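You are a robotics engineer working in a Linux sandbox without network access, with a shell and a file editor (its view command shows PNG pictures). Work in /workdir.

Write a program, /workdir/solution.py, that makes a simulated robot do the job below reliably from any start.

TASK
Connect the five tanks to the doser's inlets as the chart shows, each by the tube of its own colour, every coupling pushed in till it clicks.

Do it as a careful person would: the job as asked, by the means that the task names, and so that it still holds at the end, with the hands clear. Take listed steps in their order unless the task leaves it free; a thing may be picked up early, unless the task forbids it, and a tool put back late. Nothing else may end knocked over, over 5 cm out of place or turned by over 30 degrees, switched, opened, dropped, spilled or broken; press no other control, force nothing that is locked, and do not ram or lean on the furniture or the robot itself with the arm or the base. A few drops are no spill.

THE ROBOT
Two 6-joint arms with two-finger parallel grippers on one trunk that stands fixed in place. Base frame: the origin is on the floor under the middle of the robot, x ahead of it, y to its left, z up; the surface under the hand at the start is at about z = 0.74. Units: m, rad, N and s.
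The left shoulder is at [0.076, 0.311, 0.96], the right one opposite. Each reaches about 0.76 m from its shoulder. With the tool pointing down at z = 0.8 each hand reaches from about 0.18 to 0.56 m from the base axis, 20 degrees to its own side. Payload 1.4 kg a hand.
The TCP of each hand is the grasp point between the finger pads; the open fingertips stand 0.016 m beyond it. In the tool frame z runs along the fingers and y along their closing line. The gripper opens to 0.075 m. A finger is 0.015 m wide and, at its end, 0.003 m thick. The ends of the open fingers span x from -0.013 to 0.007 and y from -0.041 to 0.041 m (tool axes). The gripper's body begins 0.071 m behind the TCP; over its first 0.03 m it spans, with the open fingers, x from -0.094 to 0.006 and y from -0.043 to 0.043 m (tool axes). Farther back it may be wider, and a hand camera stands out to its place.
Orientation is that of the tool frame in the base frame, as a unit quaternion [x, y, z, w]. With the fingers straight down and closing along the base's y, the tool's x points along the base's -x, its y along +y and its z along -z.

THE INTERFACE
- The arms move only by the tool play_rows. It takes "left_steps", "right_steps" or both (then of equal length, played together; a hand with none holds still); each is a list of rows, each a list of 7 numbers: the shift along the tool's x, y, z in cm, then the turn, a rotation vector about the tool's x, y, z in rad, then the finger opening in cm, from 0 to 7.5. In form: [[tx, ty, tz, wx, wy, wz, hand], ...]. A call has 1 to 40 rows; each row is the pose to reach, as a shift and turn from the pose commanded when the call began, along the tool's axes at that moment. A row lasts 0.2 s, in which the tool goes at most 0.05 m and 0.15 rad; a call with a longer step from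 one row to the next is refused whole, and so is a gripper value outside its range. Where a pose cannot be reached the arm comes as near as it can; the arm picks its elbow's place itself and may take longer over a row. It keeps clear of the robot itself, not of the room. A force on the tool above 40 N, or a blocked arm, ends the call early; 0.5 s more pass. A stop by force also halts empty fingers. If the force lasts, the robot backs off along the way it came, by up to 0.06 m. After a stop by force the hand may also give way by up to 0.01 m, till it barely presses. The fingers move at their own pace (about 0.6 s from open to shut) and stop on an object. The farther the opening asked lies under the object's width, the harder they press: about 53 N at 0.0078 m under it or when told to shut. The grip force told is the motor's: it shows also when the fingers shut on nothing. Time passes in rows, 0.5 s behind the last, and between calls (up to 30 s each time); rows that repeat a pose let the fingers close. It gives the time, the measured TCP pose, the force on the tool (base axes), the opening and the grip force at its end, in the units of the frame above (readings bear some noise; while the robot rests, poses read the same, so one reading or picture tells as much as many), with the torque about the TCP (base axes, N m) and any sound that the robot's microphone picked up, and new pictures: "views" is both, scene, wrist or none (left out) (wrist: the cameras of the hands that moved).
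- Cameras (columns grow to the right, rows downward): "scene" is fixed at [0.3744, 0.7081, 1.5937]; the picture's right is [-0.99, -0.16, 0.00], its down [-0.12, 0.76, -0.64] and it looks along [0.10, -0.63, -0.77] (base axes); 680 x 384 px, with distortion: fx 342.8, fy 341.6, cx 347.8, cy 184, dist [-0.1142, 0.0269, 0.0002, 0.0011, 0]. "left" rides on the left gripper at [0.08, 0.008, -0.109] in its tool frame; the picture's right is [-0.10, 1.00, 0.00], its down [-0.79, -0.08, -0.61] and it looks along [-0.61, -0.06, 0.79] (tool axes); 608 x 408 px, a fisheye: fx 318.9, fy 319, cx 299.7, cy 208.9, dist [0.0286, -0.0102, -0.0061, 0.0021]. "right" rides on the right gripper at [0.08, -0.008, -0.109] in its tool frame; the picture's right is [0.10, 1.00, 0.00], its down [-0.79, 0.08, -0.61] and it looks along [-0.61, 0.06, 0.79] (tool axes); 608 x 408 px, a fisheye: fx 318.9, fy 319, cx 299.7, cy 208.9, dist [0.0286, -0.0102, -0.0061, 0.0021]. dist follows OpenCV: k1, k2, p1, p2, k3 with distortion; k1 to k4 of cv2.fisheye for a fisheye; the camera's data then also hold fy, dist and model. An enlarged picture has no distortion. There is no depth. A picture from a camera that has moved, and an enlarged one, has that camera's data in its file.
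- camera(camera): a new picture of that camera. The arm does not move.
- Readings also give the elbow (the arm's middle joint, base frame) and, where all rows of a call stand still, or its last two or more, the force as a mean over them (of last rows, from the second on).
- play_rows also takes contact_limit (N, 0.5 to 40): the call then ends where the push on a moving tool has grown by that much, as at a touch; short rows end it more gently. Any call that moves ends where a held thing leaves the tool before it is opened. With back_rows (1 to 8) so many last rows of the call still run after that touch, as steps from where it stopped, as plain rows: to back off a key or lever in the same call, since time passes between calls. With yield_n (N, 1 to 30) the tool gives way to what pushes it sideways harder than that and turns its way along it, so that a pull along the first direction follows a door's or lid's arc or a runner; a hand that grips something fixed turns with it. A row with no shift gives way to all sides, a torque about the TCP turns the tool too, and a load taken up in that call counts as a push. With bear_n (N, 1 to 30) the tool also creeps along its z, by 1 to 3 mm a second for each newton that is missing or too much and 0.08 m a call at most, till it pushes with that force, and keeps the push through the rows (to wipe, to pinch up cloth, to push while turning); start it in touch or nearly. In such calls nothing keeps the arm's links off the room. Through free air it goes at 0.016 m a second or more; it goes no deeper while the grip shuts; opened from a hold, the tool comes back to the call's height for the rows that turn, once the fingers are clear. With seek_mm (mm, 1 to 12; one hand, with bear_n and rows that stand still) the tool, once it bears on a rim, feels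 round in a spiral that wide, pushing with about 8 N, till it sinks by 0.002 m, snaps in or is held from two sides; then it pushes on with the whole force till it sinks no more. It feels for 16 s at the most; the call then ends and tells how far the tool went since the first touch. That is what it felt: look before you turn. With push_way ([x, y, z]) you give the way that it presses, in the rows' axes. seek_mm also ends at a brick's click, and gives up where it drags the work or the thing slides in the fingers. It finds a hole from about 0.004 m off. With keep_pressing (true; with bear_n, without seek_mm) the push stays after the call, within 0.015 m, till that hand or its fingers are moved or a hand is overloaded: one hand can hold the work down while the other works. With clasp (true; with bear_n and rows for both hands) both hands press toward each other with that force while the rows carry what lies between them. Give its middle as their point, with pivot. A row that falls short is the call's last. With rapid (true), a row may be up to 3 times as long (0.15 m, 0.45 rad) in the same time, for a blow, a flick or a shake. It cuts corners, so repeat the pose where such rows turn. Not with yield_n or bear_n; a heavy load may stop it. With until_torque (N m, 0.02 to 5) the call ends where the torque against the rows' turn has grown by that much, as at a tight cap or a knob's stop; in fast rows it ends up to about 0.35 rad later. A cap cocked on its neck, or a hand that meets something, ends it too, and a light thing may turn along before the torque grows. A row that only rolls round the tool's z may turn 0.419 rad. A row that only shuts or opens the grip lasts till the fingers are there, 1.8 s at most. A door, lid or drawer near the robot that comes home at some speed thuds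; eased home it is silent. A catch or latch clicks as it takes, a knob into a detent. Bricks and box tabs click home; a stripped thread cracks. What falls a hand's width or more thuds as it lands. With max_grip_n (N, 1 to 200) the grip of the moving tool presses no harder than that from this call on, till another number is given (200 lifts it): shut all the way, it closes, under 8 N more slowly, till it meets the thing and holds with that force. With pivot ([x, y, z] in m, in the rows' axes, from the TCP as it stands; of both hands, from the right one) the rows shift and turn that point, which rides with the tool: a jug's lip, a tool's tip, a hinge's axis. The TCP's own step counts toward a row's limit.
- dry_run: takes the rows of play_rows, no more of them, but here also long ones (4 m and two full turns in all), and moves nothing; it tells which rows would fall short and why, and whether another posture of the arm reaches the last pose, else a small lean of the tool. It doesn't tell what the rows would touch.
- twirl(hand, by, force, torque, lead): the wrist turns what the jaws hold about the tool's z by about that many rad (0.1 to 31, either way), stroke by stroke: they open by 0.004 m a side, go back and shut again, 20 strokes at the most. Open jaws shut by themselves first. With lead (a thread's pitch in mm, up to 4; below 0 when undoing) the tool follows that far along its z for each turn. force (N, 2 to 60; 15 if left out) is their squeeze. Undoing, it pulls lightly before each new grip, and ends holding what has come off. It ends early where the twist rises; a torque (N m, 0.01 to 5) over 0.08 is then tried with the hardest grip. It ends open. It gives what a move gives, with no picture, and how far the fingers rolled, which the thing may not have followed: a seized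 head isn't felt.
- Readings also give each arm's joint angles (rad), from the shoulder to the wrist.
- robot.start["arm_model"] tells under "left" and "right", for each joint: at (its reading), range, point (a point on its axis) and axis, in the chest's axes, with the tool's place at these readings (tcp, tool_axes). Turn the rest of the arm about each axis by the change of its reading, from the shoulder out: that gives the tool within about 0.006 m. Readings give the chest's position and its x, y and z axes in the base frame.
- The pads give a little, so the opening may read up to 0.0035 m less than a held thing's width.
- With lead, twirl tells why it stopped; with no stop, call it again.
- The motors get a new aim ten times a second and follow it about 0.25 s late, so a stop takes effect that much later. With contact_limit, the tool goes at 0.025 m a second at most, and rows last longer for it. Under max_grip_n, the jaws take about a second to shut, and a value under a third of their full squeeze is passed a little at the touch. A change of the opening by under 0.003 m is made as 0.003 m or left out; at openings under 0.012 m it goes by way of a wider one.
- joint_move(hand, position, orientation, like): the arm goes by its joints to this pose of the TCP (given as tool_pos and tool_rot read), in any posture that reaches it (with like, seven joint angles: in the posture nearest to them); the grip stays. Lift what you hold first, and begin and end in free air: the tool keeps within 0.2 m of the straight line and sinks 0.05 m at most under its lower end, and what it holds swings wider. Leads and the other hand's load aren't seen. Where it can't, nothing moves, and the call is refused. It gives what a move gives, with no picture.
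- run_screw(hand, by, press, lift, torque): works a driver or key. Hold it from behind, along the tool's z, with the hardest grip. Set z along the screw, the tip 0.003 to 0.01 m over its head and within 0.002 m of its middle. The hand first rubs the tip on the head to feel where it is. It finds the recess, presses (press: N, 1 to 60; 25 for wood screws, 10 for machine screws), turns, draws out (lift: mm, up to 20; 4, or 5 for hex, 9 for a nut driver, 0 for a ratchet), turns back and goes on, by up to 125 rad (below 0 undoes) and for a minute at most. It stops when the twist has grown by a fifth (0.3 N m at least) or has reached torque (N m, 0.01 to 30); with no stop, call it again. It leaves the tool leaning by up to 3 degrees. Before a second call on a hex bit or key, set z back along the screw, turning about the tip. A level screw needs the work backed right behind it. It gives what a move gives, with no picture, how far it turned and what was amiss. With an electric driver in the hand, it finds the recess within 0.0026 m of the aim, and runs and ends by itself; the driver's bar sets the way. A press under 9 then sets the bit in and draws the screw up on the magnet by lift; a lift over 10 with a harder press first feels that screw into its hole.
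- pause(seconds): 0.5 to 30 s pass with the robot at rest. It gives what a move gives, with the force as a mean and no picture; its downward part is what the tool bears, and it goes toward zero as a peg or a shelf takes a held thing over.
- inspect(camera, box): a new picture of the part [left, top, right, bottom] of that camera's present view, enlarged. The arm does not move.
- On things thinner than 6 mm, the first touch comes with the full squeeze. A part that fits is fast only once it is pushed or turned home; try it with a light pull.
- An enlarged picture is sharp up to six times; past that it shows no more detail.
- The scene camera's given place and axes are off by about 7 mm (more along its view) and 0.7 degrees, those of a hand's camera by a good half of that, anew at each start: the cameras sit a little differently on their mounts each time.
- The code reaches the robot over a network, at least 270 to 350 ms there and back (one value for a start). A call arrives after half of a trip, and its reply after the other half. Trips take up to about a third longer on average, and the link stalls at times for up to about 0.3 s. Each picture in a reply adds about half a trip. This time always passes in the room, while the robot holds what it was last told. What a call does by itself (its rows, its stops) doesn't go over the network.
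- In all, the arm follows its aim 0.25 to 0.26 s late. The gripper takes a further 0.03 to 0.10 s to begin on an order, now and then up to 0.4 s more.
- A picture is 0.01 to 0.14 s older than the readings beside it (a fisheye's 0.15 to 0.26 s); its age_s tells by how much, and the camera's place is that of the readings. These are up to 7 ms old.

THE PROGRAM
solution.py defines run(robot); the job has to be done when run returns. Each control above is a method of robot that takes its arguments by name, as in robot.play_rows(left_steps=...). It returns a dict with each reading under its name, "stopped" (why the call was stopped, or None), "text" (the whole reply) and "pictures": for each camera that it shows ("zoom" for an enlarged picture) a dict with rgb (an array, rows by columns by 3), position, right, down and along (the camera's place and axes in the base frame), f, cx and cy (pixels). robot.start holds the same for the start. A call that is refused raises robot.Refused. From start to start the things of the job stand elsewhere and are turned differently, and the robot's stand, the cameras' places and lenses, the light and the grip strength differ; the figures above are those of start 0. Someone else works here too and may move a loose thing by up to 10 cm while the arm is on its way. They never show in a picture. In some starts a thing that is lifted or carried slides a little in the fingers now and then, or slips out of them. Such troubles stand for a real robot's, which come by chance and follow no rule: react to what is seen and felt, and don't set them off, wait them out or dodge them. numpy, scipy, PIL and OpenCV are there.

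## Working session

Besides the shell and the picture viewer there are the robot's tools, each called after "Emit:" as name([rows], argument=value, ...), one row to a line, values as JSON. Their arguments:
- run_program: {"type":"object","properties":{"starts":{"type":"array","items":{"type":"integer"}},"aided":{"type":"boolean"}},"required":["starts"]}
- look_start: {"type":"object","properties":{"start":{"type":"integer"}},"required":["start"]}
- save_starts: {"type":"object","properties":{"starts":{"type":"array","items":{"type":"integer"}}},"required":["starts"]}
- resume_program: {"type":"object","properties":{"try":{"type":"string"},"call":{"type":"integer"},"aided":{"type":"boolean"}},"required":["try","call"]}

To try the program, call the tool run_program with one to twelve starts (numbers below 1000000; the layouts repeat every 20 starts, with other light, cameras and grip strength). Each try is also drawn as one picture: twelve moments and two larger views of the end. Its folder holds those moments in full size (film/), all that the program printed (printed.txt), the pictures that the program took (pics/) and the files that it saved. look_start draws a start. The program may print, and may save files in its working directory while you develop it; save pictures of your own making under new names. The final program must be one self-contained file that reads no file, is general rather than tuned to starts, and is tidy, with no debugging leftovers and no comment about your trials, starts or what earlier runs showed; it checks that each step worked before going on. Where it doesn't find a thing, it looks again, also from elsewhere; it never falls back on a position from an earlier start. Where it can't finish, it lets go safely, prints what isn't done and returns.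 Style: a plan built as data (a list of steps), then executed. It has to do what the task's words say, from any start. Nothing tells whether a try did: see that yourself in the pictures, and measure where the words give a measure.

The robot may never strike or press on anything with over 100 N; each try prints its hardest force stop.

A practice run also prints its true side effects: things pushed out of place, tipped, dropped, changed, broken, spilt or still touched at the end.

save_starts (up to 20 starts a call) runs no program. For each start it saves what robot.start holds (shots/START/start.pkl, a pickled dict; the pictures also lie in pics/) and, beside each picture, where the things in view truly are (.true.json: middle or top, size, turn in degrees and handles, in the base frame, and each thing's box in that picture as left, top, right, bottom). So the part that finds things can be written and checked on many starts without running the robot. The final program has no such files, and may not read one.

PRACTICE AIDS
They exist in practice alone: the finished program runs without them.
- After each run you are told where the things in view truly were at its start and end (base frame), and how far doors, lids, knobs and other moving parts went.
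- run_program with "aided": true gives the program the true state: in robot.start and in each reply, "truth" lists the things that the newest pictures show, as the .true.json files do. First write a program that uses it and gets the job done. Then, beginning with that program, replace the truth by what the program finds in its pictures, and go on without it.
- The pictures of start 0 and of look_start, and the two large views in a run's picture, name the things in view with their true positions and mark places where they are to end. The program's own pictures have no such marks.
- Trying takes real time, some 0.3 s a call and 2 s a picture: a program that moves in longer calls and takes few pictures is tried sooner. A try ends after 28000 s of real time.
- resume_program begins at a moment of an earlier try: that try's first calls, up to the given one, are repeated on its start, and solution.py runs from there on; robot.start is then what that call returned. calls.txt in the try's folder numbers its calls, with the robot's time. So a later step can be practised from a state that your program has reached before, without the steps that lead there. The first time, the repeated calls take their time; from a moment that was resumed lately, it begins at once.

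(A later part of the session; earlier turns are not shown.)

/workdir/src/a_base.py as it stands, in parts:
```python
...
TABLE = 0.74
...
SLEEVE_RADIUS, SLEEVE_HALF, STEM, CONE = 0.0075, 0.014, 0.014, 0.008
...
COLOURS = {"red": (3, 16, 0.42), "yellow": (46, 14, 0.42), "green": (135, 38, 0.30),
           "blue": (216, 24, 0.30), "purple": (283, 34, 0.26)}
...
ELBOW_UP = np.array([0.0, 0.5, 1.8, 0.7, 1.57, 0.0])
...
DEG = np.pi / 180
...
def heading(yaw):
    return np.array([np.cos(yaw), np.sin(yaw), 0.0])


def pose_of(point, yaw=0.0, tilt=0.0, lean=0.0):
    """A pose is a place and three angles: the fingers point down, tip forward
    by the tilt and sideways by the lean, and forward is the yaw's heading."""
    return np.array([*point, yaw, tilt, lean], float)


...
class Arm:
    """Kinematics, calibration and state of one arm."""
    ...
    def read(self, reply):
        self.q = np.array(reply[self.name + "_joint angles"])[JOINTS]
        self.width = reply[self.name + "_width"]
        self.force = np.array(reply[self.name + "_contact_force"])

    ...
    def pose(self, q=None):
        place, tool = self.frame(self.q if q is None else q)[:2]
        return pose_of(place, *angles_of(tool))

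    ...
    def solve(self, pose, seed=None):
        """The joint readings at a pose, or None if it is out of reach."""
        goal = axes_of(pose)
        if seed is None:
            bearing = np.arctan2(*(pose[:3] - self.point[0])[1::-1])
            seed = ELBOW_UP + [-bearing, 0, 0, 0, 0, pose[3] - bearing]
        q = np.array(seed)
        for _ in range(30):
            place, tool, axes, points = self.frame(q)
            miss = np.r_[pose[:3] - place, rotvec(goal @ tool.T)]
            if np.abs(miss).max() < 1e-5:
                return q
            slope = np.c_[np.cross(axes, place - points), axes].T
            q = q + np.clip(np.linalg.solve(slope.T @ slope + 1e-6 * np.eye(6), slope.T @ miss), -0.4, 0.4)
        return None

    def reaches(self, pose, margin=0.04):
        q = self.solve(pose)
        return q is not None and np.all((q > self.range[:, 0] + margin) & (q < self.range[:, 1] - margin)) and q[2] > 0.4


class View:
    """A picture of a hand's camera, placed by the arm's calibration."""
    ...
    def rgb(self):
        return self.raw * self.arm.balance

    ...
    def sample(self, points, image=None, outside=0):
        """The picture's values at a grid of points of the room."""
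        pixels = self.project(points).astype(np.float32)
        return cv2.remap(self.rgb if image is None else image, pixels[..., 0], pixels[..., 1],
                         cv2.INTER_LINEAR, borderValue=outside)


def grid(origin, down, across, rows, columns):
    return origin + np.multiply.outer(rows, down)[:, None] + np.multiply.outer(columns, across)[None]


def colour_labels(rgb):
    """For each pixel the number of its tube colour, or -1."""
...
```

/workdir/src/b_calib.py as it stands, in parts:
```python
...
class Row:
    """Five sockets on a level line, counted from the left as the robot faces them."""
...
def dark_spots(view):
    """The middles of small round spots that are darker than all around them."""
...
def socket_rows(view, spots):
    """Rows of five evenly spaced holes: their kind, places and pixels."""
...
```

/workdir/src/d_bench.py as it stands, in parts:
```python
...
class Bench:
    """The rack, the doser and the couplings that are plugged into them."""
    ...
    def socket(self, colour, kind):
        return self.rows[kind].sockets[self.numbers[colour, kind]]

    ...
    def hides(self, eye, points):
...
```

Emit:
run_program(starts=[10,11,12,14,15,16], aided=true)

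```text
start 10: the program ran to its end; ended at 53 s after 26 calls; force stops 0; side effects: none; picture: runs/013_start10/film.png
truly, at the start (base frame, m): green tube middle [0.349, 0.027, 0.743]; green coupling middle [0.343, 0.32, 0.747], turned 1.0 degrees; green coupling middle [0.356, -0.266, 0.747], turned 1.0 degrees; yellow tube middle [0.423, 0.031, 0.743]; yellow coupling middle [0.423, 0.324, 0.747], turned 0.0 degrees; yellow coupling middle [0.424, -0.262, 0.747], turned 0.0 degrees; blue tube middle [0.288, 0.096, 0.743]; blue coupling middle [0.274, 0.389, 0.747], turned 3.0 degrees; blue coupling middle [0.302, -0.197, 0.747], turned 3.0 degrees; red tube middle [0.39, 0.125, 0.743]; red coupling middle [0.364, 0.417, 0.747], turned 5.0 degrees; red coupling middle [0.414, -0.167, 0.747], turned 4.0 degrees; purple tube middle [0.313, 0.226, 0.743]; purple coupling middle [0.317, 0.519, 0.747], turned -1.0 degrees; purple coupling middle [0.311, -0.067, 0.747], turned -1.0 degrees; filter column middle [0.338, -0.679, 0.782], turned -180.0 degrees
truly, at the end (base frame, m): green tube middle [0.349, 0.027, 0.743]; green coupling middle [0.343, 0.32, 0.747], turned 1.0 degrees; green coupling middle [0.356, -0.266, 0.747], turned 1.0 degrees; yellow tube middle [0.423, 0.031, 0.743]; yellow coupling middle [0.423, 0.324, 0.747], turned 0.0 degrees; yellow coupling middle [0.424, -0.262, 0.747], turned 0.0 degrees; blue tube middle [0.288, 0.096, 0.743]; blue coupling middle [0.274, 0.389, 0.747], turned 3.0 degrees; blue coupling middle [0.302, -0.197, 0.747], turned 3.0 degrees; red tube middle [0.39, 0.125, 0.743]; red coupling middle [0.364, 0.417, 0.747], turned 5.0 degrees; red coupling middle [0.414, -0.167, 0.747],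 turned 4.0 degrees; purple tube middle [0.313, 0.226, 0.743]; purple coupling middle [0.317, 0.519, 0.747], turned -1.0 degrees; purple coupling middle [0.311, -0.067, 0.747], turned -1.0 degrees

start 11: the program crashed; ended at 33 s after 15 calls; force stops 0; side effects: none; picture: runs/013_start11/film.png
truly, at the start (base frame, m): green tube middle [0.337, 0.151, 0.743]; green coupling middle [0.326, 0.444, 0.747], turned 1.0 degrees; green coupling middle [0.341, -0.141, 0.747], turned -1.0 degrees; yellow tube middle [0.411, 0.108, 0.743]; yellow coupling middle [0.394, 0.399, 0.747], turned -2.0 degrees; yellow coupling middle [0.444, -0.183, 0.747], turned 6.0 degrees; blue tube middle [0.265, 0.165, 0.743]; blue coupling middle [0.259, 0.458, 0.747], turned 1.0 degrees; blue coupling middle [0.269, -0.128, 0.747], turned 1.0 degrees; red tube middle [0.427, 0.23, 0.744]; red coupling middle [0.413, 0.522, 0.747], turned 4.0 degrees; red coupling middle [0.405, -0.061, 0.748], turned -14.0 degrees; purple tube middle [0.336, 0.217, 0.744]; purple coupling middle [0.347, 0.504, 0.747], turned 15.0 degrees; purple coupling middle [0.3, -0.07, 0.747], turned 2.0 degrees; filter column middle [0.338, -0.629, 0.782], turned -180.0 degrees
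truly, at the end (base frame, m): green tube middle [0.337, 0.151, 0.743]; green coupling middle [0.326, 0.444, 0.747], turned 1.0 degrees; green coupling middle [0.341, -0.141, 0.747], turned -1.0 degrees; yellow tube middle [0.411, 0.108, 0.743]; yellow coupling middle [0.394, 0.399, 0.747], turned -2.0 degrees; yellow coupling middle [0.444, -0.183, 0.747], turned 6.0 degrees; blue tube middle [0.265, 0.165, 0.743]; blue coupling middle [0.259, 0.458, 0.747], turned 1.0 degrees; blue coupling middle [0.269, -0.128, 0.747], turned 1.0 degrees; red tube middle [0.427, 0.23, 0.744]; red coupling middle [0.413, 0.522, 0.747], turned 4.0 degrees; red coupling middle [0.405, -0.061, 0.748], turned -14.0 degrees; purple tube middle [0.336, 0.217, 0.744]; purple coupling middle [0.347, 0.504, 0.747], turned 15.0 degrees; purple coupling middle [0.3, -0.07, 0.747], turned 2.0 degrees
Traceback (most recent call last):
  File "solution.py", line 610, in run
    rig.move({a: pose_of([bench.face-0.14, bench.middle+shift+a.side*0.22, 0.99],0,-0.03) for a in rig.arms}); rig.look(rig.arms)
    ~~~~~~~~^^^^^^^^^^^^^^^^^^^^^^^^^^^^^^^^^^^^^^^^^^^^^^^^^^^^^^^^^^^^^^^^^^^^^^^^^^^^^^^^^^^^^^^^^^^^^^^^^
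  File "solution.py", line 458, in move
    raise Trouble(f"the {arm.name} hand cannot reach {goal[:3].round(2)}")
<run_path>.Trouble: the right hand cannot reach [0.3 0.1 1. ]

start 12: the program ran to its end; ended at 57 s after 28 calls; force stops 0; side effects: none; picture: runs/013_start12/film.png
truly, at the start (base frame, m): green tube middle [0.348, -0.04, 0.744]; green coupling middle [0.34, 0.25, 0.747], turned 1.0 degrees; green coupling middle [0.29, -0.32, 0.747], turned -22.0 degrees; yellow tube middle [0.399, -0.056, 0.743]; yellow coupling middle [0.403, 0.237, 0.747], turned -1.0 degrees; yellow coupling middle [0.395, -0.349, 0.747], turned -1.0 degrees; blue tube middle [0.329, -0.148, 0.744]; blue coupling middle [0.262, 0.138, 0.747], turned 10.0 degrees; blue coupling middle [0.39, -0.435, 0.747], turned 11.0 degrees; red tube middle [0.377, 0.054, 0.743]; red coupling middle [0.376, 0.347, 0.747], turned 0.0 degrees; red coupling middle [0.376, -0.239, 0.747], turned 0.0 degrees; purple tube middle [0.304, 0.053, 0.743]; purple coupling middle [0.287, 0.34, 0.747], turned 16.0 degrees; purple coupling middle [0.297, -0.234, 0.747], turned 10.0 degrees
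truly, at the end (base frame, m): green tube middle [0.348, -0.04, 0.744]; green coupling middle [0.34, 0.25, 0.747], turned 1.0 degrees; green coupling middle [0.29, -0.32, 0.747], turned -22.0 degrees; yellow tube middle [0.399, -0.056, 0.743]; yellow coupling middle [0.403, 0.237, 0.747], turned -1.0 degrees; yellow coupling middle [0.395, -0.349, 0.747], turned -1.0 degrees; blue tube middle [0.329, -0.148, 0.744]; blue coupling middle [0.262, 0.138, 0.747], turned 10.0 degrees; blue coupling middle [0.39, -0.435, 0.747], turned 11.0 degrees; red tube middle [0.377, 0.054, 0.743]; red coupling middle [0.376, 0.347, 0.747], turned 0.0 degrees; red coupling middle [0.376, -0.239, 0.747], turned 0.0 degrees; purple tube middle [0.304, 0.053, 0.743]; purple coupling middle [0.287, 0.34, 0.747], turned 16.0 degrees; purple coupling middle [0.297, -0.234, 0.747], turned 10.0 degrees

start 14: the program ran to its end; ended at 52 s after 26 calls; force stops 0; side effects: none; picture: runs/013_start14/film.png
truly, at the start (base frame, m): green tube middle [0.429, -0.082, 0.744]; green coupling middle [0.487, 0.205, 0.748], turned -15.0 degrees; green coupling middle [0.381, -0.371, 0.748], turned -9.0 degrees; yellow tube middle [0.479, 0.057, 0.743]; yellow coupling middle [0.473, 0.35, 0.747], turned 3.0 degrees; yellow coupling middle [0.482, -0.236, 0.747], turned 1.0 degrees; blue tube middle [0.379, -0.001, 0.744]; blue coupling middle [0.406, 0.289, 0.747], turned -1.0 degrees; blue coupling middle [0.358, -0.292, 0.747], turned 6.0 degrees; red tube middle [0.397, 0.06, 0.743]; red coupling middle [0.392, 0.353, 0.747], turned 0.0 degrees; red coupling middle [0.415, -0.233, 0.748], turned 4.0 degrees; purple tube middle [0.46, 0.142, 0.743]; purple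 coupling middle [0.458, 0.435, 0.747], turned 0.0 degrees; purple coupling middle [0.464, -0.151, 0.747], turned 1.0 degrees
truly, at the end (base frame, m): green tube middle [0.429, -0.082, 0.744]; green coupling middle [0.487, 0.205, 0.748], turned -15.0 degrees; green coupling middle [0.381, -0.371, 0.748], turned -9.0 degrees; yellow tube middle [0.479, 0.057, 0.743]; yellow coupling middle [0.473, 0.35, 0.747], turned 3.0 degrees; yellow coupling middle [0.482, -0.236, 0.747], turned 1.0 degrees; blue tube middle [0.379, -0.001, 0.744]; blue coupling middle [0.406, 0.289, 0.747], turned -1.0 degrees; blue coupling middle [0.358, -0.292, 0.747], turned 6.0 degrees; red tube middle [0.397, 0.06, 0.743]; red coupling middle [0.392, 0.353, 0.747], turned 0.0 degrees; red coupling middle [0.415, -0.233, 0.748], turned 4.0 degrees; purple tube middle [0.46, 0.142, 0.743]; purple coupling middle [0.458, 0.435, 0.747], turned 0.0 degrees; purple coupling middle [0.464, -0.151, 0.747], turned 1.0 degrees

start 15: the program crashed; ended at 27 s after 13 calls; force stops 0; side effects: none; picture: runs/013_start15/film.png
truly, at the start (base frame, m): green tube middle [0.416, 0.171, 0.745]; green coupling middle [0.389, 0.462, 0.747], turned 9.0 degrees; green coupling middle [0.403, -0.12, 0.748], turned -7.0 degrees; yellow tube middle [0.402, 0.063, 0.747]; yellow coupling middle [0.423, 0.353, 0.747], turned 1.0 degrees; yellow coupling middle [0.337, -0.22, 0.747], turned -17.0 degrees; blue tube middle [0.319, 0.147, 0.743]; blue coupling middle [0.323, 0.44, 0.747], turned -1.0 degrees; blue coupling middle [0.314, -0.146, 0.747], turned -1.0 degrees; red tube middle [0.441, 0.232, 0.743]; red coupling middle [0.458, 0.524, 0.747], turned -4.0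 degrees; red coupling middle [0.421, -0.06, 0.747], turned -3.0 degrees; purple tube middle [0.362, 0.254, 0.743]; purple coupling middle [0.359, 0.547, 0.747], turned 1.0 degrees; purple coupling middle [0.361, -0.04, 0.747], turned -2.0 degrees; filter column middle [0.388, -0.629, 0.782], turned -180.0 degrees
truly, at the end (base frame, m): green tube middle [0.416, 0.171, 0.745]; green coupling middle [0.389, 0.462, 0.747], turned 9.0 degrees; green coupling middle [0.403, -0.12, 0.748], turned -7.0 degrees; yellow tube middle [0.402, 0.063, 0.747]; yellow coupling middle [0.423, 0.353, 0.747], turned 1.0 degrees; yellow coupling middle [0.337, -0.22, 0.747], turned -17.0 degrees; blue tube middle [0.319, 0.147, 0.743]; blue coupling middle [0.323, 0.44, 0.747], turned -1.0 degrees; blue coupling middle [0.314, -0.146, 0.747], turned -1.0 degrees; red tube middle [0.441, 0.232, 0.743]; red coupling middle [0.458, 0.524, 0.747], turned -4.0 degrees; red coupling middle [0.421, -0.06, 0.747], turned -3.0 degrees; purple tube middle [0.362, 0.254, 0.743]; purple coupling middle [0.359, 0.547, 0.747], turned 1.0 degrees; purple coupling middle [0.361, -0.04, 0.747], turned -2.0 degrees
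Traceback (most recent call last):
  File "solution.py", line 605, in run
    bench, views = survey(rig)
                   ~~~~~~^^^^^
  File "solution.py", line 570, in survey
    look_from([pose_of([middle[0] - 0.15, middle[1] + y, z], yaw * DEG, tilt * DEG)
    ~~~~~~~~~^^^^^^^^^^^^^^^^^^^^^^^^^^^^^^^^^^^^^^^^^^^^^^^^^^^^^^^^^^^^^^^^^^^^^^
  File "solution.py", line 556, in look_from
    rig.move(dict(zip(rig.arms, poses)))
    ~~~~~~~~^^^^^^^^^^^^^^^^^^^^^^^^^^^^
  File "solution.py", line 458, in move
    raise Trouble(f"the {arm.name} hand cannot reach {goal[:3].round(2)}")
<run_path>.Trouble: the right hand cannot reach [0.4 0.  1. ]

start 16: the program crashed; ended at 33 s after 15 calls; force stops 0; side effects: none; picture: runs/013_start16/film.png
truly, at the start (base frame, m): green tube middle [0.393, 0.114, 0.743]; green coupling middle [0.379, 0.406, 0.747], turned 3.0 degrees; green coupling middle [0.407, -0.179, 0.747], turned 3.0 degrees; yellow tube middle [0.488, 0.041, 0.743]; yellow coupling middle [0.482, 0.333, 0.747], turned 6.0 degrees; yellow coupling middle [0.48, -0.252, 0.747], turned -1.0 degrees; blue tube middle [0.343, 0.071, 0.743]; blue coupling middle [0.324, 0.364, 0.747], turned 4.0 degrees; blue coupling middle [0.361, -0.221, 0.747], turned 4.0 degrees; red tube middle [0.443, 0.26, 0.743]; red coupling middle [0.463, 0.553, 0.747], turned -2.0 degrees; red coupling middle [0.417, -0.032, 0.747], turned -3.0 degrees; purple tube middle [0.365, 0.262, 0.743]; purple coupling middle [0.363, 0.555, 0.747], turned 0.0 degrees; purple coupling middle [0.368, -0.031, 0.747], turned 0.0 degrees; filter column middle [0.388, -0.679, 0.782], turned -180.0 degrees
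truly, at the end (base frame, m): green tube middle [0.393, 0.114, 0.743]; green coupling middle [0.379, 0.406, 0.747], turned 3.0 degrees; green coupling middle [0.407, -0.179, 0.747], turned 3.0 degrees; yellow tube middle [0.488, 0.041, 0.743]; yellow coupling middle [0.482, 0.333, 0.747], turned 6.0 degrees; yellow coupling middle [0.48, -0.252, 0.747], turned -1.0 degrees; blue tube middle [0.343, 0.071, 0.743]; blue coupling middle [0.324, 0.364, 0.747], turned 4.0 degrees; blue coupling middle [0.361, -0.221, 0.747], turned 4.0 degrees; red tube middle [0.443, 0.26, 0.743]; red coupling middle [0.463, 0.553, 0.747], turned -2.0 degrees; red coupling middle [0.417, -0.032, 0.747], turned -3.0 degrees; purple tube middle [0.365, 0.262, 0.743]; purple coupling middle [0.363, 0.555, 0.747], turned 0.0 degrees; purple coupling middle [0.368, -0.031, 0.747], turned 0.0 degrees
Traceback (most recent call last):
  File "solution.py", line 610, in run
    rig.move({a: pose_of([bench.face-0.14, bench.middle+shift+a.side*0.22, 0.99],0,-0.03) for a in rig.arms}); rig.look(rig.arms)
    ~~~~~~~~^^^^^^^^^^^^^^^^^^^^^^^^^^^^^^^^^^^^^^^^^^^^^^^^^^^^^^^^^^^^^^^^^^^^^^^^^^^^^^^^^^^^^^^^^^^^^^^^^
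  File "solution.py", line 458, in move
    raise Trouble(f"the {arm.name} hand cannot reach {goal[:3].round(2)}")
<run_path>.Trouble: the right hand cannot reach [0.4 0.1 1. ]
```

```bash
cd /workdir; cat runs/013_start1{0,1,2,4,6}/dev.txt; cat > tmp/off.py <<'E'
import pickle,sys,time,glob,os
for f in sorted(glob.glob('/workdir/src/*.py')): exec(compile(open(f).read(),f,'exec'))
np.set_printoptions(precision=1,suppress=True,linewidth=220)
def read_log(run):
    L=[]; f=open(f'/workdir/runs/{run}/log.pkl','rb')
    while True:
        try: L.append(pickle.load(f))
        except EOFError: break
    return L
def pic(p): return dict(p,rgb=cv2.imdecode(p['rgb'],1))
def load(run,calrun=None):
    L=read_log(run); st=dict(read_log(calrun)[0][2] if calrun else L[0][2]); st['pictures']={k:pic(p) for k,p in st['pictures'].items()}
    arms=[Arm(h,st) for h in('left','right')]; bench=None
    c=f'/workdir/runs/{calrun or run}/cal.pkl'
    if os.path.exists(c):
        C=pickle.load(open(c,'rb'))
        for a,e,b,h in zip(arms,C[0],C[2],C[3]): a.error,a.balance,a.hidden=e,b,h
        rows={k:Row(k,v[:3]) for k,v in C[1].items()}
        for k in rows: rows[k].values=C[1][k]
        bench=Bench(rows)
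    return L,arms,bench
def views_at(L,arms,n):
    k=n
    while 'clock' not in L[k][2]: k-=1
    for a in arms: a.read(L[k][2])
    name,kw,r=L[n]
    return [View(a,pic(r['pictures'][key])) for a in arms for key in (['zoom'] if kw.get('camera')==a.name and name=='inspect' else [a.name]) if key in r['pictures']]
def looks(L): return [n for n,(name,kw,r) in enumerate(L) if n and r['pictures']]
def save(name,rgb): cv2.imwrite('/workdir/tmp/'+name,np.clip(rgb,0,255).astype(np.uint8)[...,::-1])
E
cat > tmp/v1.py <<'E'
exec(open('tmp/off.py').read())
L,arms,bench=load('013_start10'); a=arms[1]; a.error=a.error*0
ys=np.arange(-0.6,0.21,0.04)
print(' '*22,''.join('%3d'%(y*100) for y in ys))
for yaw,tilt in ((-90,0),(90,0),(-90,47),(-90,25),(-70,47)):
  for z in (0.756,0.85,0.95,1.02):
    if z>0.9 and yaw==-70: continue
    rows=[]
    for x in (0.2,0.25,0.3,0.36,0.42,0.48):
        ok=[y for y in np.arange(-0.6,0.25,0.02) if a.reaches(pose_of([x,y,z],yaw*DEG,tilt*DEG))]
        s=''; 
        for i,y in enumerate(ok):
            if i==0 or y-ok[i-1]>0.03: s+=' %d'%round(y*100)
            if i==len(ok)-1 or ok[i+1]-y>0.03: s+='..%d'%round(y*100)
        rows.append('x%d:%s'%(x*100,s))
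    print(yaw,tilt,z,' | '.join(rows))
E
python tmp/v1.py
```

```text
[15] [array([453.1, 310.3, 789.9,  -0.2]), array([450.9, -19.6, 790. ,  -0.5])] 23.334211587905884
[15] [ 0.7 -0.1  1.3 -2.8  0.8  1.5 -4.1 -1.   6.9 -0.1 -0.2 -1.5  6.4 -5.4 -0.2  0.6  0. ]
[15] [-0.4 -0.7  0.7  1.2  0.2 -0.4  4.1  1.  -0.2 -0.1 -0.  -4.6  2.3 -3.9 -0.5 -0.2 -0.4]
[15] [array([449.9, 359.6, 790. ,  -0.2]), array([448.3,  30. , 790. ,   0.1])] 23.282113552093506
[15] [-0.4  0.2  0.1  0.6 -2.   1.1  0.   0.   1.  -0.1 -0.   0.8 -0.5 -4.7 -0.1  0.1  0.2]
[15] [ 0.   0.   0.  -0.   0.  -0.   0.   0.   0.  -0.  -0.  -6.8  2.   1.5 -0.  -0.1 -0. ]
[17] [array([453. , 170.5, 789.9,   0.7]), array([ 455.7, -160.4,  790. ,    0.6])] 25.30811595916748
[17] [ 0.2 -0.4  0.2  2.1  2.2 -0.9  5.9 -0.4  1.4  0.2 -0.1 -3.7 -3.6 -0.6 -0.3  0.3 -0.1]
[17] [ 0.2 -0.2  1.1 -3.4 -0.9  0.3 -5.9  0.4  4.4 -0.1 -0.1 -2.9  0.6 -2.   0.1 -0.1 -0.2]
[15] [array([507.6, 213.3, 789.8,   0.5]), array([ 510.3, -117.4,  790.1,    0.5])] 20.495091915130615
[15] [-0.2 -0.8  1.3 -1.  -1.4 -1.1  6.2 -0.3  3.4  0.4 -0.1 -2.7  0.4 -2.1  0.1  0.   0.2]
[15] [ 0.9 -0.9  0.3 -3.5  1.6 -1.6 -6.2  0.3 -1.1 -0.1  0.1  0.   2.2 -0.1 -0.1 -0.4  0. ]
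[15] [array([494. , 322.8, 790.2,   0.5]), array([497.6,  -7.1, 789.7,   0.4])] 23.596680641174316
[15] [-0.2  0.2  0.7  1.9  1.8  1.4  4.   0.5  0.9 -0.1 -0.1  5.3 -4.1 -1.7  0.1  0.4  0.2]
[15] [-0.1  0.3  0.5 -1.  -2.9  1.8 -4.  -0.5  4.7 -0.2 -0.2 -3.6 -0.3  4.9 -0.2 -0.3 -0.2]
                       -60-55-51-47-43-39-35-31-27-23-19-15-11 -7 -3  0  4  8 12 16 20
-90 0 0.756 x20: -60..-38 | x25: -60..-44 | x30: -60..-48 -42..-42 -38..-38 | x36: -60..-44 | x42: -60..-42 | x48: -58..-42
-90 0 0.85 x20: -60..-38 | x25: -60..-40 | x30: -60..-40 | x36: -60..-40 | x42: -60..-42 | x48: -54..-42
-90 0 0.95 x20: -60..-42 | x25: -60..-40 | x30: -60..-40 | x36: -58..-42 | x42: -52..-44 | x48: -42..-42
-90 0 1.02 x20: -54..-46 | x25: -50..-42 | x30: -46..-40 | x36: | x42: | x48:
90 0 0.756 x20: -32..16 | x25: -32..14 | x30: -34..12 | x36: -36..8 | x42: -38..4 | x48: -32..-2
90 0 0.85 x20: -32..14 | x25: -32..12 | x30: -34..10 | x36: -36..6 | x42: -38..-38 -34..2 | x48: -32..-6
90 0 0.95 x20: -32..8 | x25: -32..6 | x30: -34..4 | x36: -36..-2 | x42: -34..-8 | x48: -32..-18
90 0 1.02 x20: -16..-6 | x25: -24..-10 | x30: -34..-14 | x36: -36..-34 -26..-24 | x42: | x48:
-90 47 0.756 x20: -60..-36 | x25: -60..-34 | x30: -60..-32 | x36: -60..-30 | x42: -60..-30 | x48: -60..-26
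-90 47 0.85 x20: -60..-36 | x25: -60..-34 | x30: -60..-32 | x36: -60..-32 | x42: -60..-30 | x48: -60..-26
-90 47 0.95 x20: -60..-38 | x25: -60..-36 | x30: -60..-32 | x36: -60..-32 | x42: -60..-30 | x48: -60..-34
-90 47 1.02 x20: -60..-40 | x25: -60..-40 | x30: -60..-38 | x36: -60..-38 | x42: -60..-38 | x48: -60..-44
-90 25 0.756 x20: -60..-28 | x25: -60..-26 | x30: -60..-24 | x36: -60..-20 | x42: -60..-18 | x48: -60..-20
-90 25 0.85 x20: -60..-28 | x25: -60..-26 | x30: -60..-24 | x36: -60..-20 | x42: -60..-18 | x48: -60..-28 -16..-16
-90 25 0.95 x20: -60..-28 | x25: -60..-26 | x30: -60..-24 | x36: -60..-20 | x42: -60..-20 | x48: -58..-32 -28..-28
-90 25 1.02 x20: -60..-38 | x25: -60..-36 | x30: -60..-34 | x36: -60..-34 | x42: -58..-38 | x48:
-70 47 0.756 x20: -60..-52 -34..-32 | x25: -60..-28 | x30: -60..-24 | x36: -60..-18 | x42: -60..-14 | x48: -60..-10
-70 47 0.85 x20: -60..-32 | x25: -60..-28 | x30: -60..-24 | x36: -60..-18 | x42: -60..-14 | x48: -60..-12
```

```bash
cd /workdir; cat > tmp/v2.py <<'E'
exec(open('tmp/off.py').read())
np.set_printoptions(precision=2)
L,arms,bench=load('013_start10'); a=arms[1]; a.error=a.error*0
for y in (-0.5,-0.4,-0.3,-0.2): print(a.solve(pose_of([0.36,y,0.756],-90*DEG,0)))
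print(a.range.T)
for s in (10,11,12,14,16):
    L,arms,bench=load(f'013_start{s}'); o=''
    for i,n in enumerate(looks(L)):
        for v in views_at(L,arms,n):
            if v.fisheye is not None: o+=' '.join(f'{v.arm.name[0]}{i}{k[0]}' for k,p,u in socket_rows(v,dark_spots(v)))+' '
    print(s,o)
L,arms,bench=load('013_start11')
ims=[np.vstack([cv2.resize(v.raw[::-1,::-1],None,fx=.55,fy=.55,interpolation=cv2.INTER_AREA) for v in views_at(L,arms,n)]) for n in looks(L)[:6]]
save('a.jpg',np.hstack(ims))
E
python tmp/v2.py
```

```text
[-0.68  0.72  1.79  0.63  1.57  0.89]
[-0.45  1.07  1.98  3.23 -1.57 -2.02]
[-0.15  0.49  2.21  0.44  1.57 -4.86]
[ 0.18  0.5   2.2   0.44  1.57 -4.53]
[[-2.58 -1.54  0.03 -1.54  0.03 -2.06]
 [ 3.02  2.06  3.05  1.54  3.11  2.06]]
10 l0r r0d l1r r1d l2r                r12d 
11 l0r l0d  l1r            
12  r0d r0r l1r r1d r1r l2r r2d     l5r            r13d 
14 l0r r0d r0r l1r r1d                 r12d 
16 l0r r0d l1r r1d          r6d 
```

View /workdir/tmp/a.jpg

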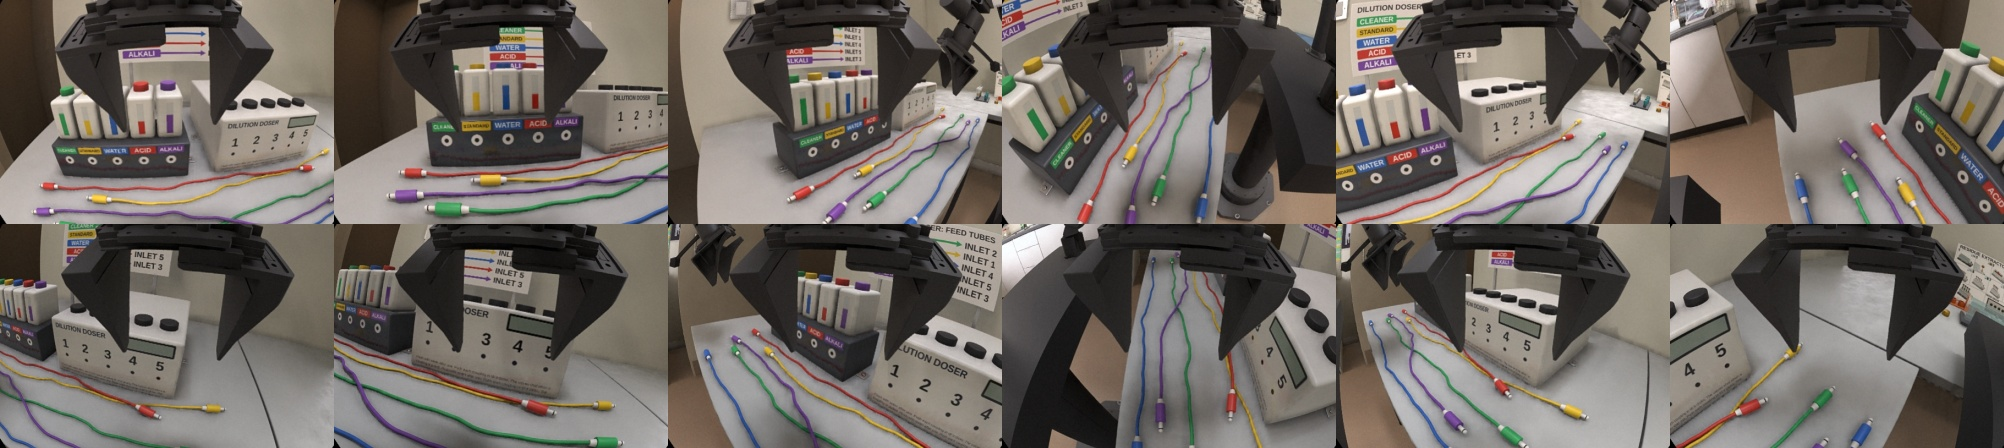

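```bash
cd /workdir; python - <<'E'
s=open('/workdir/src/a_base.py').read()
s=s.replace("seed = ELBOW_UP + [-bearing, 0, 0, 0, 0, pose[3] - bearing]","seed = ELBOW_UP + self.side * np.array([-bearing, 0, 0, 0, 0, pose[3] - bearing])")
open('/workdir/src/a_base.py','w').write(s)
E
python tmp/v1.py
cat > src/e_map.py <<'E'


# --------------------------------------------------------------- the tubes

class Tube:
    """A tube as it lies: its line from the left sleeve to the right one, a point for each millimetre."""

    def __init__(self, colour, line, loose):
        self.colour, self.line, self.loose = colour, line, loose
        self.covered = 0

    def spot(self, side, reach):
        """The point that far from one sleeve's middle, and the yaw of the way to that end."""
        line, k = self.line[::side], int(reach * 1000)
        way = line[max(k - 12, 0)] - line[max(k + 12, 40)]
        return line[k].copy(), np.arctan2(way[1], way[0])


class TableMap:
    """The table from above, a cell for each millimetre, with the tubes that lie on it."""

    def __init__(self, bench, views):
        self.bench = bench
        self.corner = np.array([bench.face + 0.08, bench.middle + 0.56, TABLE + 0.005])
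        points = grid(self.corner, -X, -Y, np.arange(320) / 1000, np.arange(1160) / 1000)
        self.rgb, best = np.zeros(points.shape, np.float32), np.zeros(points.shape[:2])
        for view in views:
            near = (view.sample(points, view.arm.hidden, 1) < 0.5) / np.linalg.norm(points - view.eye, axis=2)
            better = (near > best) & ~bench.hides(view.eye, points)
            self.rgb[better], best[better] = view.sample(points)[better], near[better]
        self.labels = colour_labels(self.rgb)
        self.tubes = {colour: tube for colour in COLOURS if (tube := self.trace(colour))}
        loose = [list(COLOURS).index(colour) for colour, tube in self.tubes.items() if len(tube.loose) == 2]
        for colour, tube in self.tubes.items():
            labels = self.labels[tuple(self.cells(tube.line).T)]
            under = np.isin(labels, loose) & (labels != list(COLOURS).index(colour))
            tube.covered = len(set(np.flatnonzero(under[1:] & under[:-1]) // 60))

    def cells(self, points):
        cells = np.round((self.corner - points)[..., :2] * 1000).astype(int)
        return np.clip(cells, 0, np.array(self.labels.shape) - 1)

    def sleeves(self, own, count):
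        thick, found = cv2.GaussianBlur(own.astype(np.float32), (0, 0), 5), []
        while len(found) < count and thick.max() > 0.55:
            row, column = np.unravel_index(thick.argmax(), thick.shape)
            near = np.argwhere(thick > 0.8 * thick.max())
            found.append(near[np.hypot(*(near - [row, column]).T) < 22].mean(0).round().astype(int))
            cv2.circle(thick, (int(column), int(row)), 35, 0, -1)
        return sorted(found, key=lambda cell: cell[1])

    def trace(self, colour):
        loose = [side for side, kind in ((1, "rack"), (-1, "doser")) if (colour, kind) not in self.bench.plugged]
        own = self.labels == list(COLOURS).index(colour)
        ends = self.sleeves(own, len(loose))
        if not loose or len(ends) < len(loose):
            return None
        if len(loose) == 1:
            fast = self.cells(self.bench.socket(colour, "doser" if loose == [1] else "rack") - 0.08 * X)
            ends = [ends[0], fast][::loose[0]]
        cost = np.where(self.labels >= 0, 5, 15) * (1 - cv2.GaussianBlur(own.astype(np.float32), (0, 0), 1.2)) + 1
        line = gaussian_filter1d(cheapest_path(cost, *ends).astype(float), 3, axis=0, mode="nearest")
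        line[[0, -1]] = ends
        along = np.r_[0, np.linalg.norm(np.diff(line, axis=0), axis=1).cumsum()]
        line = np.transpose([np.interp(np.arange(along[-1]), along, part) for part in line.T])
        if len(line) < 200:
            return None
        return Tube(colour, self.corner - np.c_[line, np.zeros(len(line))] / 1000, loose)

    def foreign(self, colour):
        """Points of all other tubes and their couplings."""
        mask = ((self.labels >= 0) & (self.labels != list(COLOURS).index(colour))).astype(np.uint8)
        mask = cv2.morphologyEx(mask, cv2.MORPH_OPEN, np.ones((2, 2), np.uint8))
        for tube in self.tubes.values():
            for side in tube.loose if tube.colour != colour else ():
                middle, yaw = tube.spot(side, 0)
                ends = self.cells(middle + np.outer([-SLEEVE_HALF - CONE, SLEEVE_HALF + STEM], heading(yaw)))
                cv2.line(mask, *ends[:, ::-1].tolist(), 1, 7)
        cells = np.argwhere(mask)
        return self.corner - np.c_[cells, np.zeros(len(cells))] / 1000


def cheapest_path(cost, start, end):
    number = np.arange(cost.size).reshape(cost.shape)
    pairs = [(number[:, 1:], number[:, :-1], 1), (number[1:], number[:-1], 1),
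             (number[1:, 1:], number[:-1, :-1], 2 ** 0.5), (number[1:, :-1], number[:-1, 1:], 2 ** 0.5)]
    one, other = (np.concatenate([pair[k].ravel() for pair in pairs]) for k in (0, 1))
    length = np.concatenate([np.full(pair[0].size, pair[2]) for pair in pairs])
    graph = coo_matrix((length * (cost.flat[one] + cost.flat[other]), (one, other)), (cost.size, cost.size))
    before = dijkstra(graph.tocsr(), False, number[tuple(end)], True)[1]
    path = [number[tuple(start)]]
    while before[path[-1]] >= 0:
        path.append(before[path[-1]])
    return np.transpose(np.unravel_index(path, cost.shape))
E
cat >> tmp/off.py <<'E'
def draw_map(m):
    im=np.clip(m.rgb*1.1,0,255).astype(np.uint8).copy()
    for i,t in enumerate(m.tubes.values()):
        for c in m.cells(t.line)[::6]: im[c[0],c[1]]=0
        for sd in t.loose:
            p,y=t.spot(sd,0); cv2.line(im,*m.cells(np.array([p,p+0.04*heading(y)]))[:,::-1].tolist(),(0,0,0),1)
        cv2.putText(im,f'{t.colour[0]}{t.covered}:{len(t.line)}',(10+i*90,20),0,.6,(255,255,0),1)
    return im
E
cat > tmp/v3.py <<'E'
exec(open('tmp/off.py').read())
ims=[]
for run in sys.argv[1:]:
    L,arms,bench=load(run); ns=[n for n in looks(L) if n>15 and L[n][0]!='inspect']
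    ns=ns[-4:-2]; V=[v for n in ns for v in views_at(L,arms,n)]
    t=time.time(); m=TableMap(bench,V); T=[t for n in ns for t in L[n][2]['truth']]
    o=[]
    for sd in (1,-1):
      for tb in m.tubes.values():
        p,y=tb.spot(sd,0); p=p+0.003*heading(y); c=np.array([t['centre'] for t in T if t['name']==tb.colour+' coupling']); o.append((p-c[np.linalg.norm(c-p,axis=1).argmin()])[:2]*1000)
    print(run,'%.1fs'%(time.time()-t),np.round(o).astype(int).tolist()); ims.append(draw_map(m))
save('a.jpg',np.vstack(ims))
E
python tmp/v3.py 013_start10 013_start12 013_start14
```

```text
                       -60-55-51-47-43-39-35-31-27-23-19-15-11 -7 -3  0  4  8 12 16 20
-90 0 0.756 x20: -60..-20 | x25: -60..-18 | x30: -60..-16 | x36: -60..-12 | x42: -60..-10 | x48: -58..-6
-90 0 0.85 x20: -60..-20 | x25: -60..-18 | x30: -60..-16 | x36: -60..-12 | x42: -60..-10 | x48: -54..-6
-90 0 0.95 x20: -60..-20 | x25: -60..-18 | x30: -60..-16 | x36: -58..-12 | x42: -52..-10 | x48: -42..-10
-90 0 1.02 x20: -54..-44 | x25: -50..-36 | x30: -46..-16 | x36: -36..-16 | x42: | x48:
90 0 0.756 x20: -40..16 | x25: -42..14 | x30: -44..12 | x36: -48..8 | x42: -50..4 | x48: -54..-2
90 0 0.85 x20: -40..14 | x25: -42..12 | x30: -44..10 | x36: -48..6 | x42: -50..2 | x48: -54..-6
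90 0 0.95 x20: -40..8 | x25: -42..6 | x30: -44..4 | x36: -48..-2 | x42: -50..-8 | x48: -50..-18
90 0 1.02 x20: -16..-6 | x25: -24..-10 | x30: -44..-14 | x36: -44..-24 | x42: | x48:
-90 47 0.756 x20: -60..-36 | x25: -60..-34 | x30: -60..-32 | x36: -60..-30 | x42: -60..-28 | x48: -60..-26
-90 47 0.85 x20: -60..-36 | x25: -60..-34 | x30: -60..-32 | x36: -60..-30 | x42: -60..-28 | x48: -60..-26
-90 47 0.95 x20: -60..-36 | x25: -60..-34 | x30: -60..-32 | x36: -60..-30 | x42: -60..-30 | x48: -60..-34
-90 47 1.02 x20: -60..-40 | x25: -60..-40 | x30: -60..-38 | x36: -60..-38 | x42: -60..-38 | x48: -60..-44
-90 25 0.756 x20: -60..-28 | x25: -60..-26 | x30: -60..-24 | x36: -60..-20 | x42: -60..-18 | x48: -60..-16
-90 25 0.85 x20: -60..-28 | x25: -60..-26 | x30: -60..-24 | x36: -60..-20 | x42: -60..-18 | x48: -60..-16
-90 25 0.95 x20: -60..-28 | x25: -60..-26 | x30: -60..-24 | x36: -60..-20 | x42: -60..-20 | x48: -58..-28
-90 25 1.02 x20: -60..-38 | x25: -60..-36 | x30: -60..-34 | x36: -60..-34 | x42: -58..-38 | x48:
-70 47 0.756 x20: -60..-52 -34..-32 | x25: -60..-28 | x30: -60..-24 | x36: -60..-18 | x42: -60..-14 | x48: -60..-10
-70 47 0.85 x20: -60..-32 | x25: -60..-28 | x30: -60..-24 | x36: -60..-18 | x42: -60..-14 | x48: -60..-12
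013_start10 2.0s [[-1, -4], [-1, -6], [-2, -5], [-1, -5], [-1, -1], [-6, -4], [-7, -4], [-7, -4], [-7, -2], [-3, -4]]
013_start12 2.0s [[-7, 5], [-7, 7], [-5, 3], [-8, 6], [-9, 3], [2, 6], [2, 3], [2, 4], [4, 1], [1, 6]]
013_start14 2.0s [[4, -2], [4, -1], [6, 2], [4, 0], [5, 0], [5, -4], [7, -3], [7, -7], [5, -6], [7, -3]]
```

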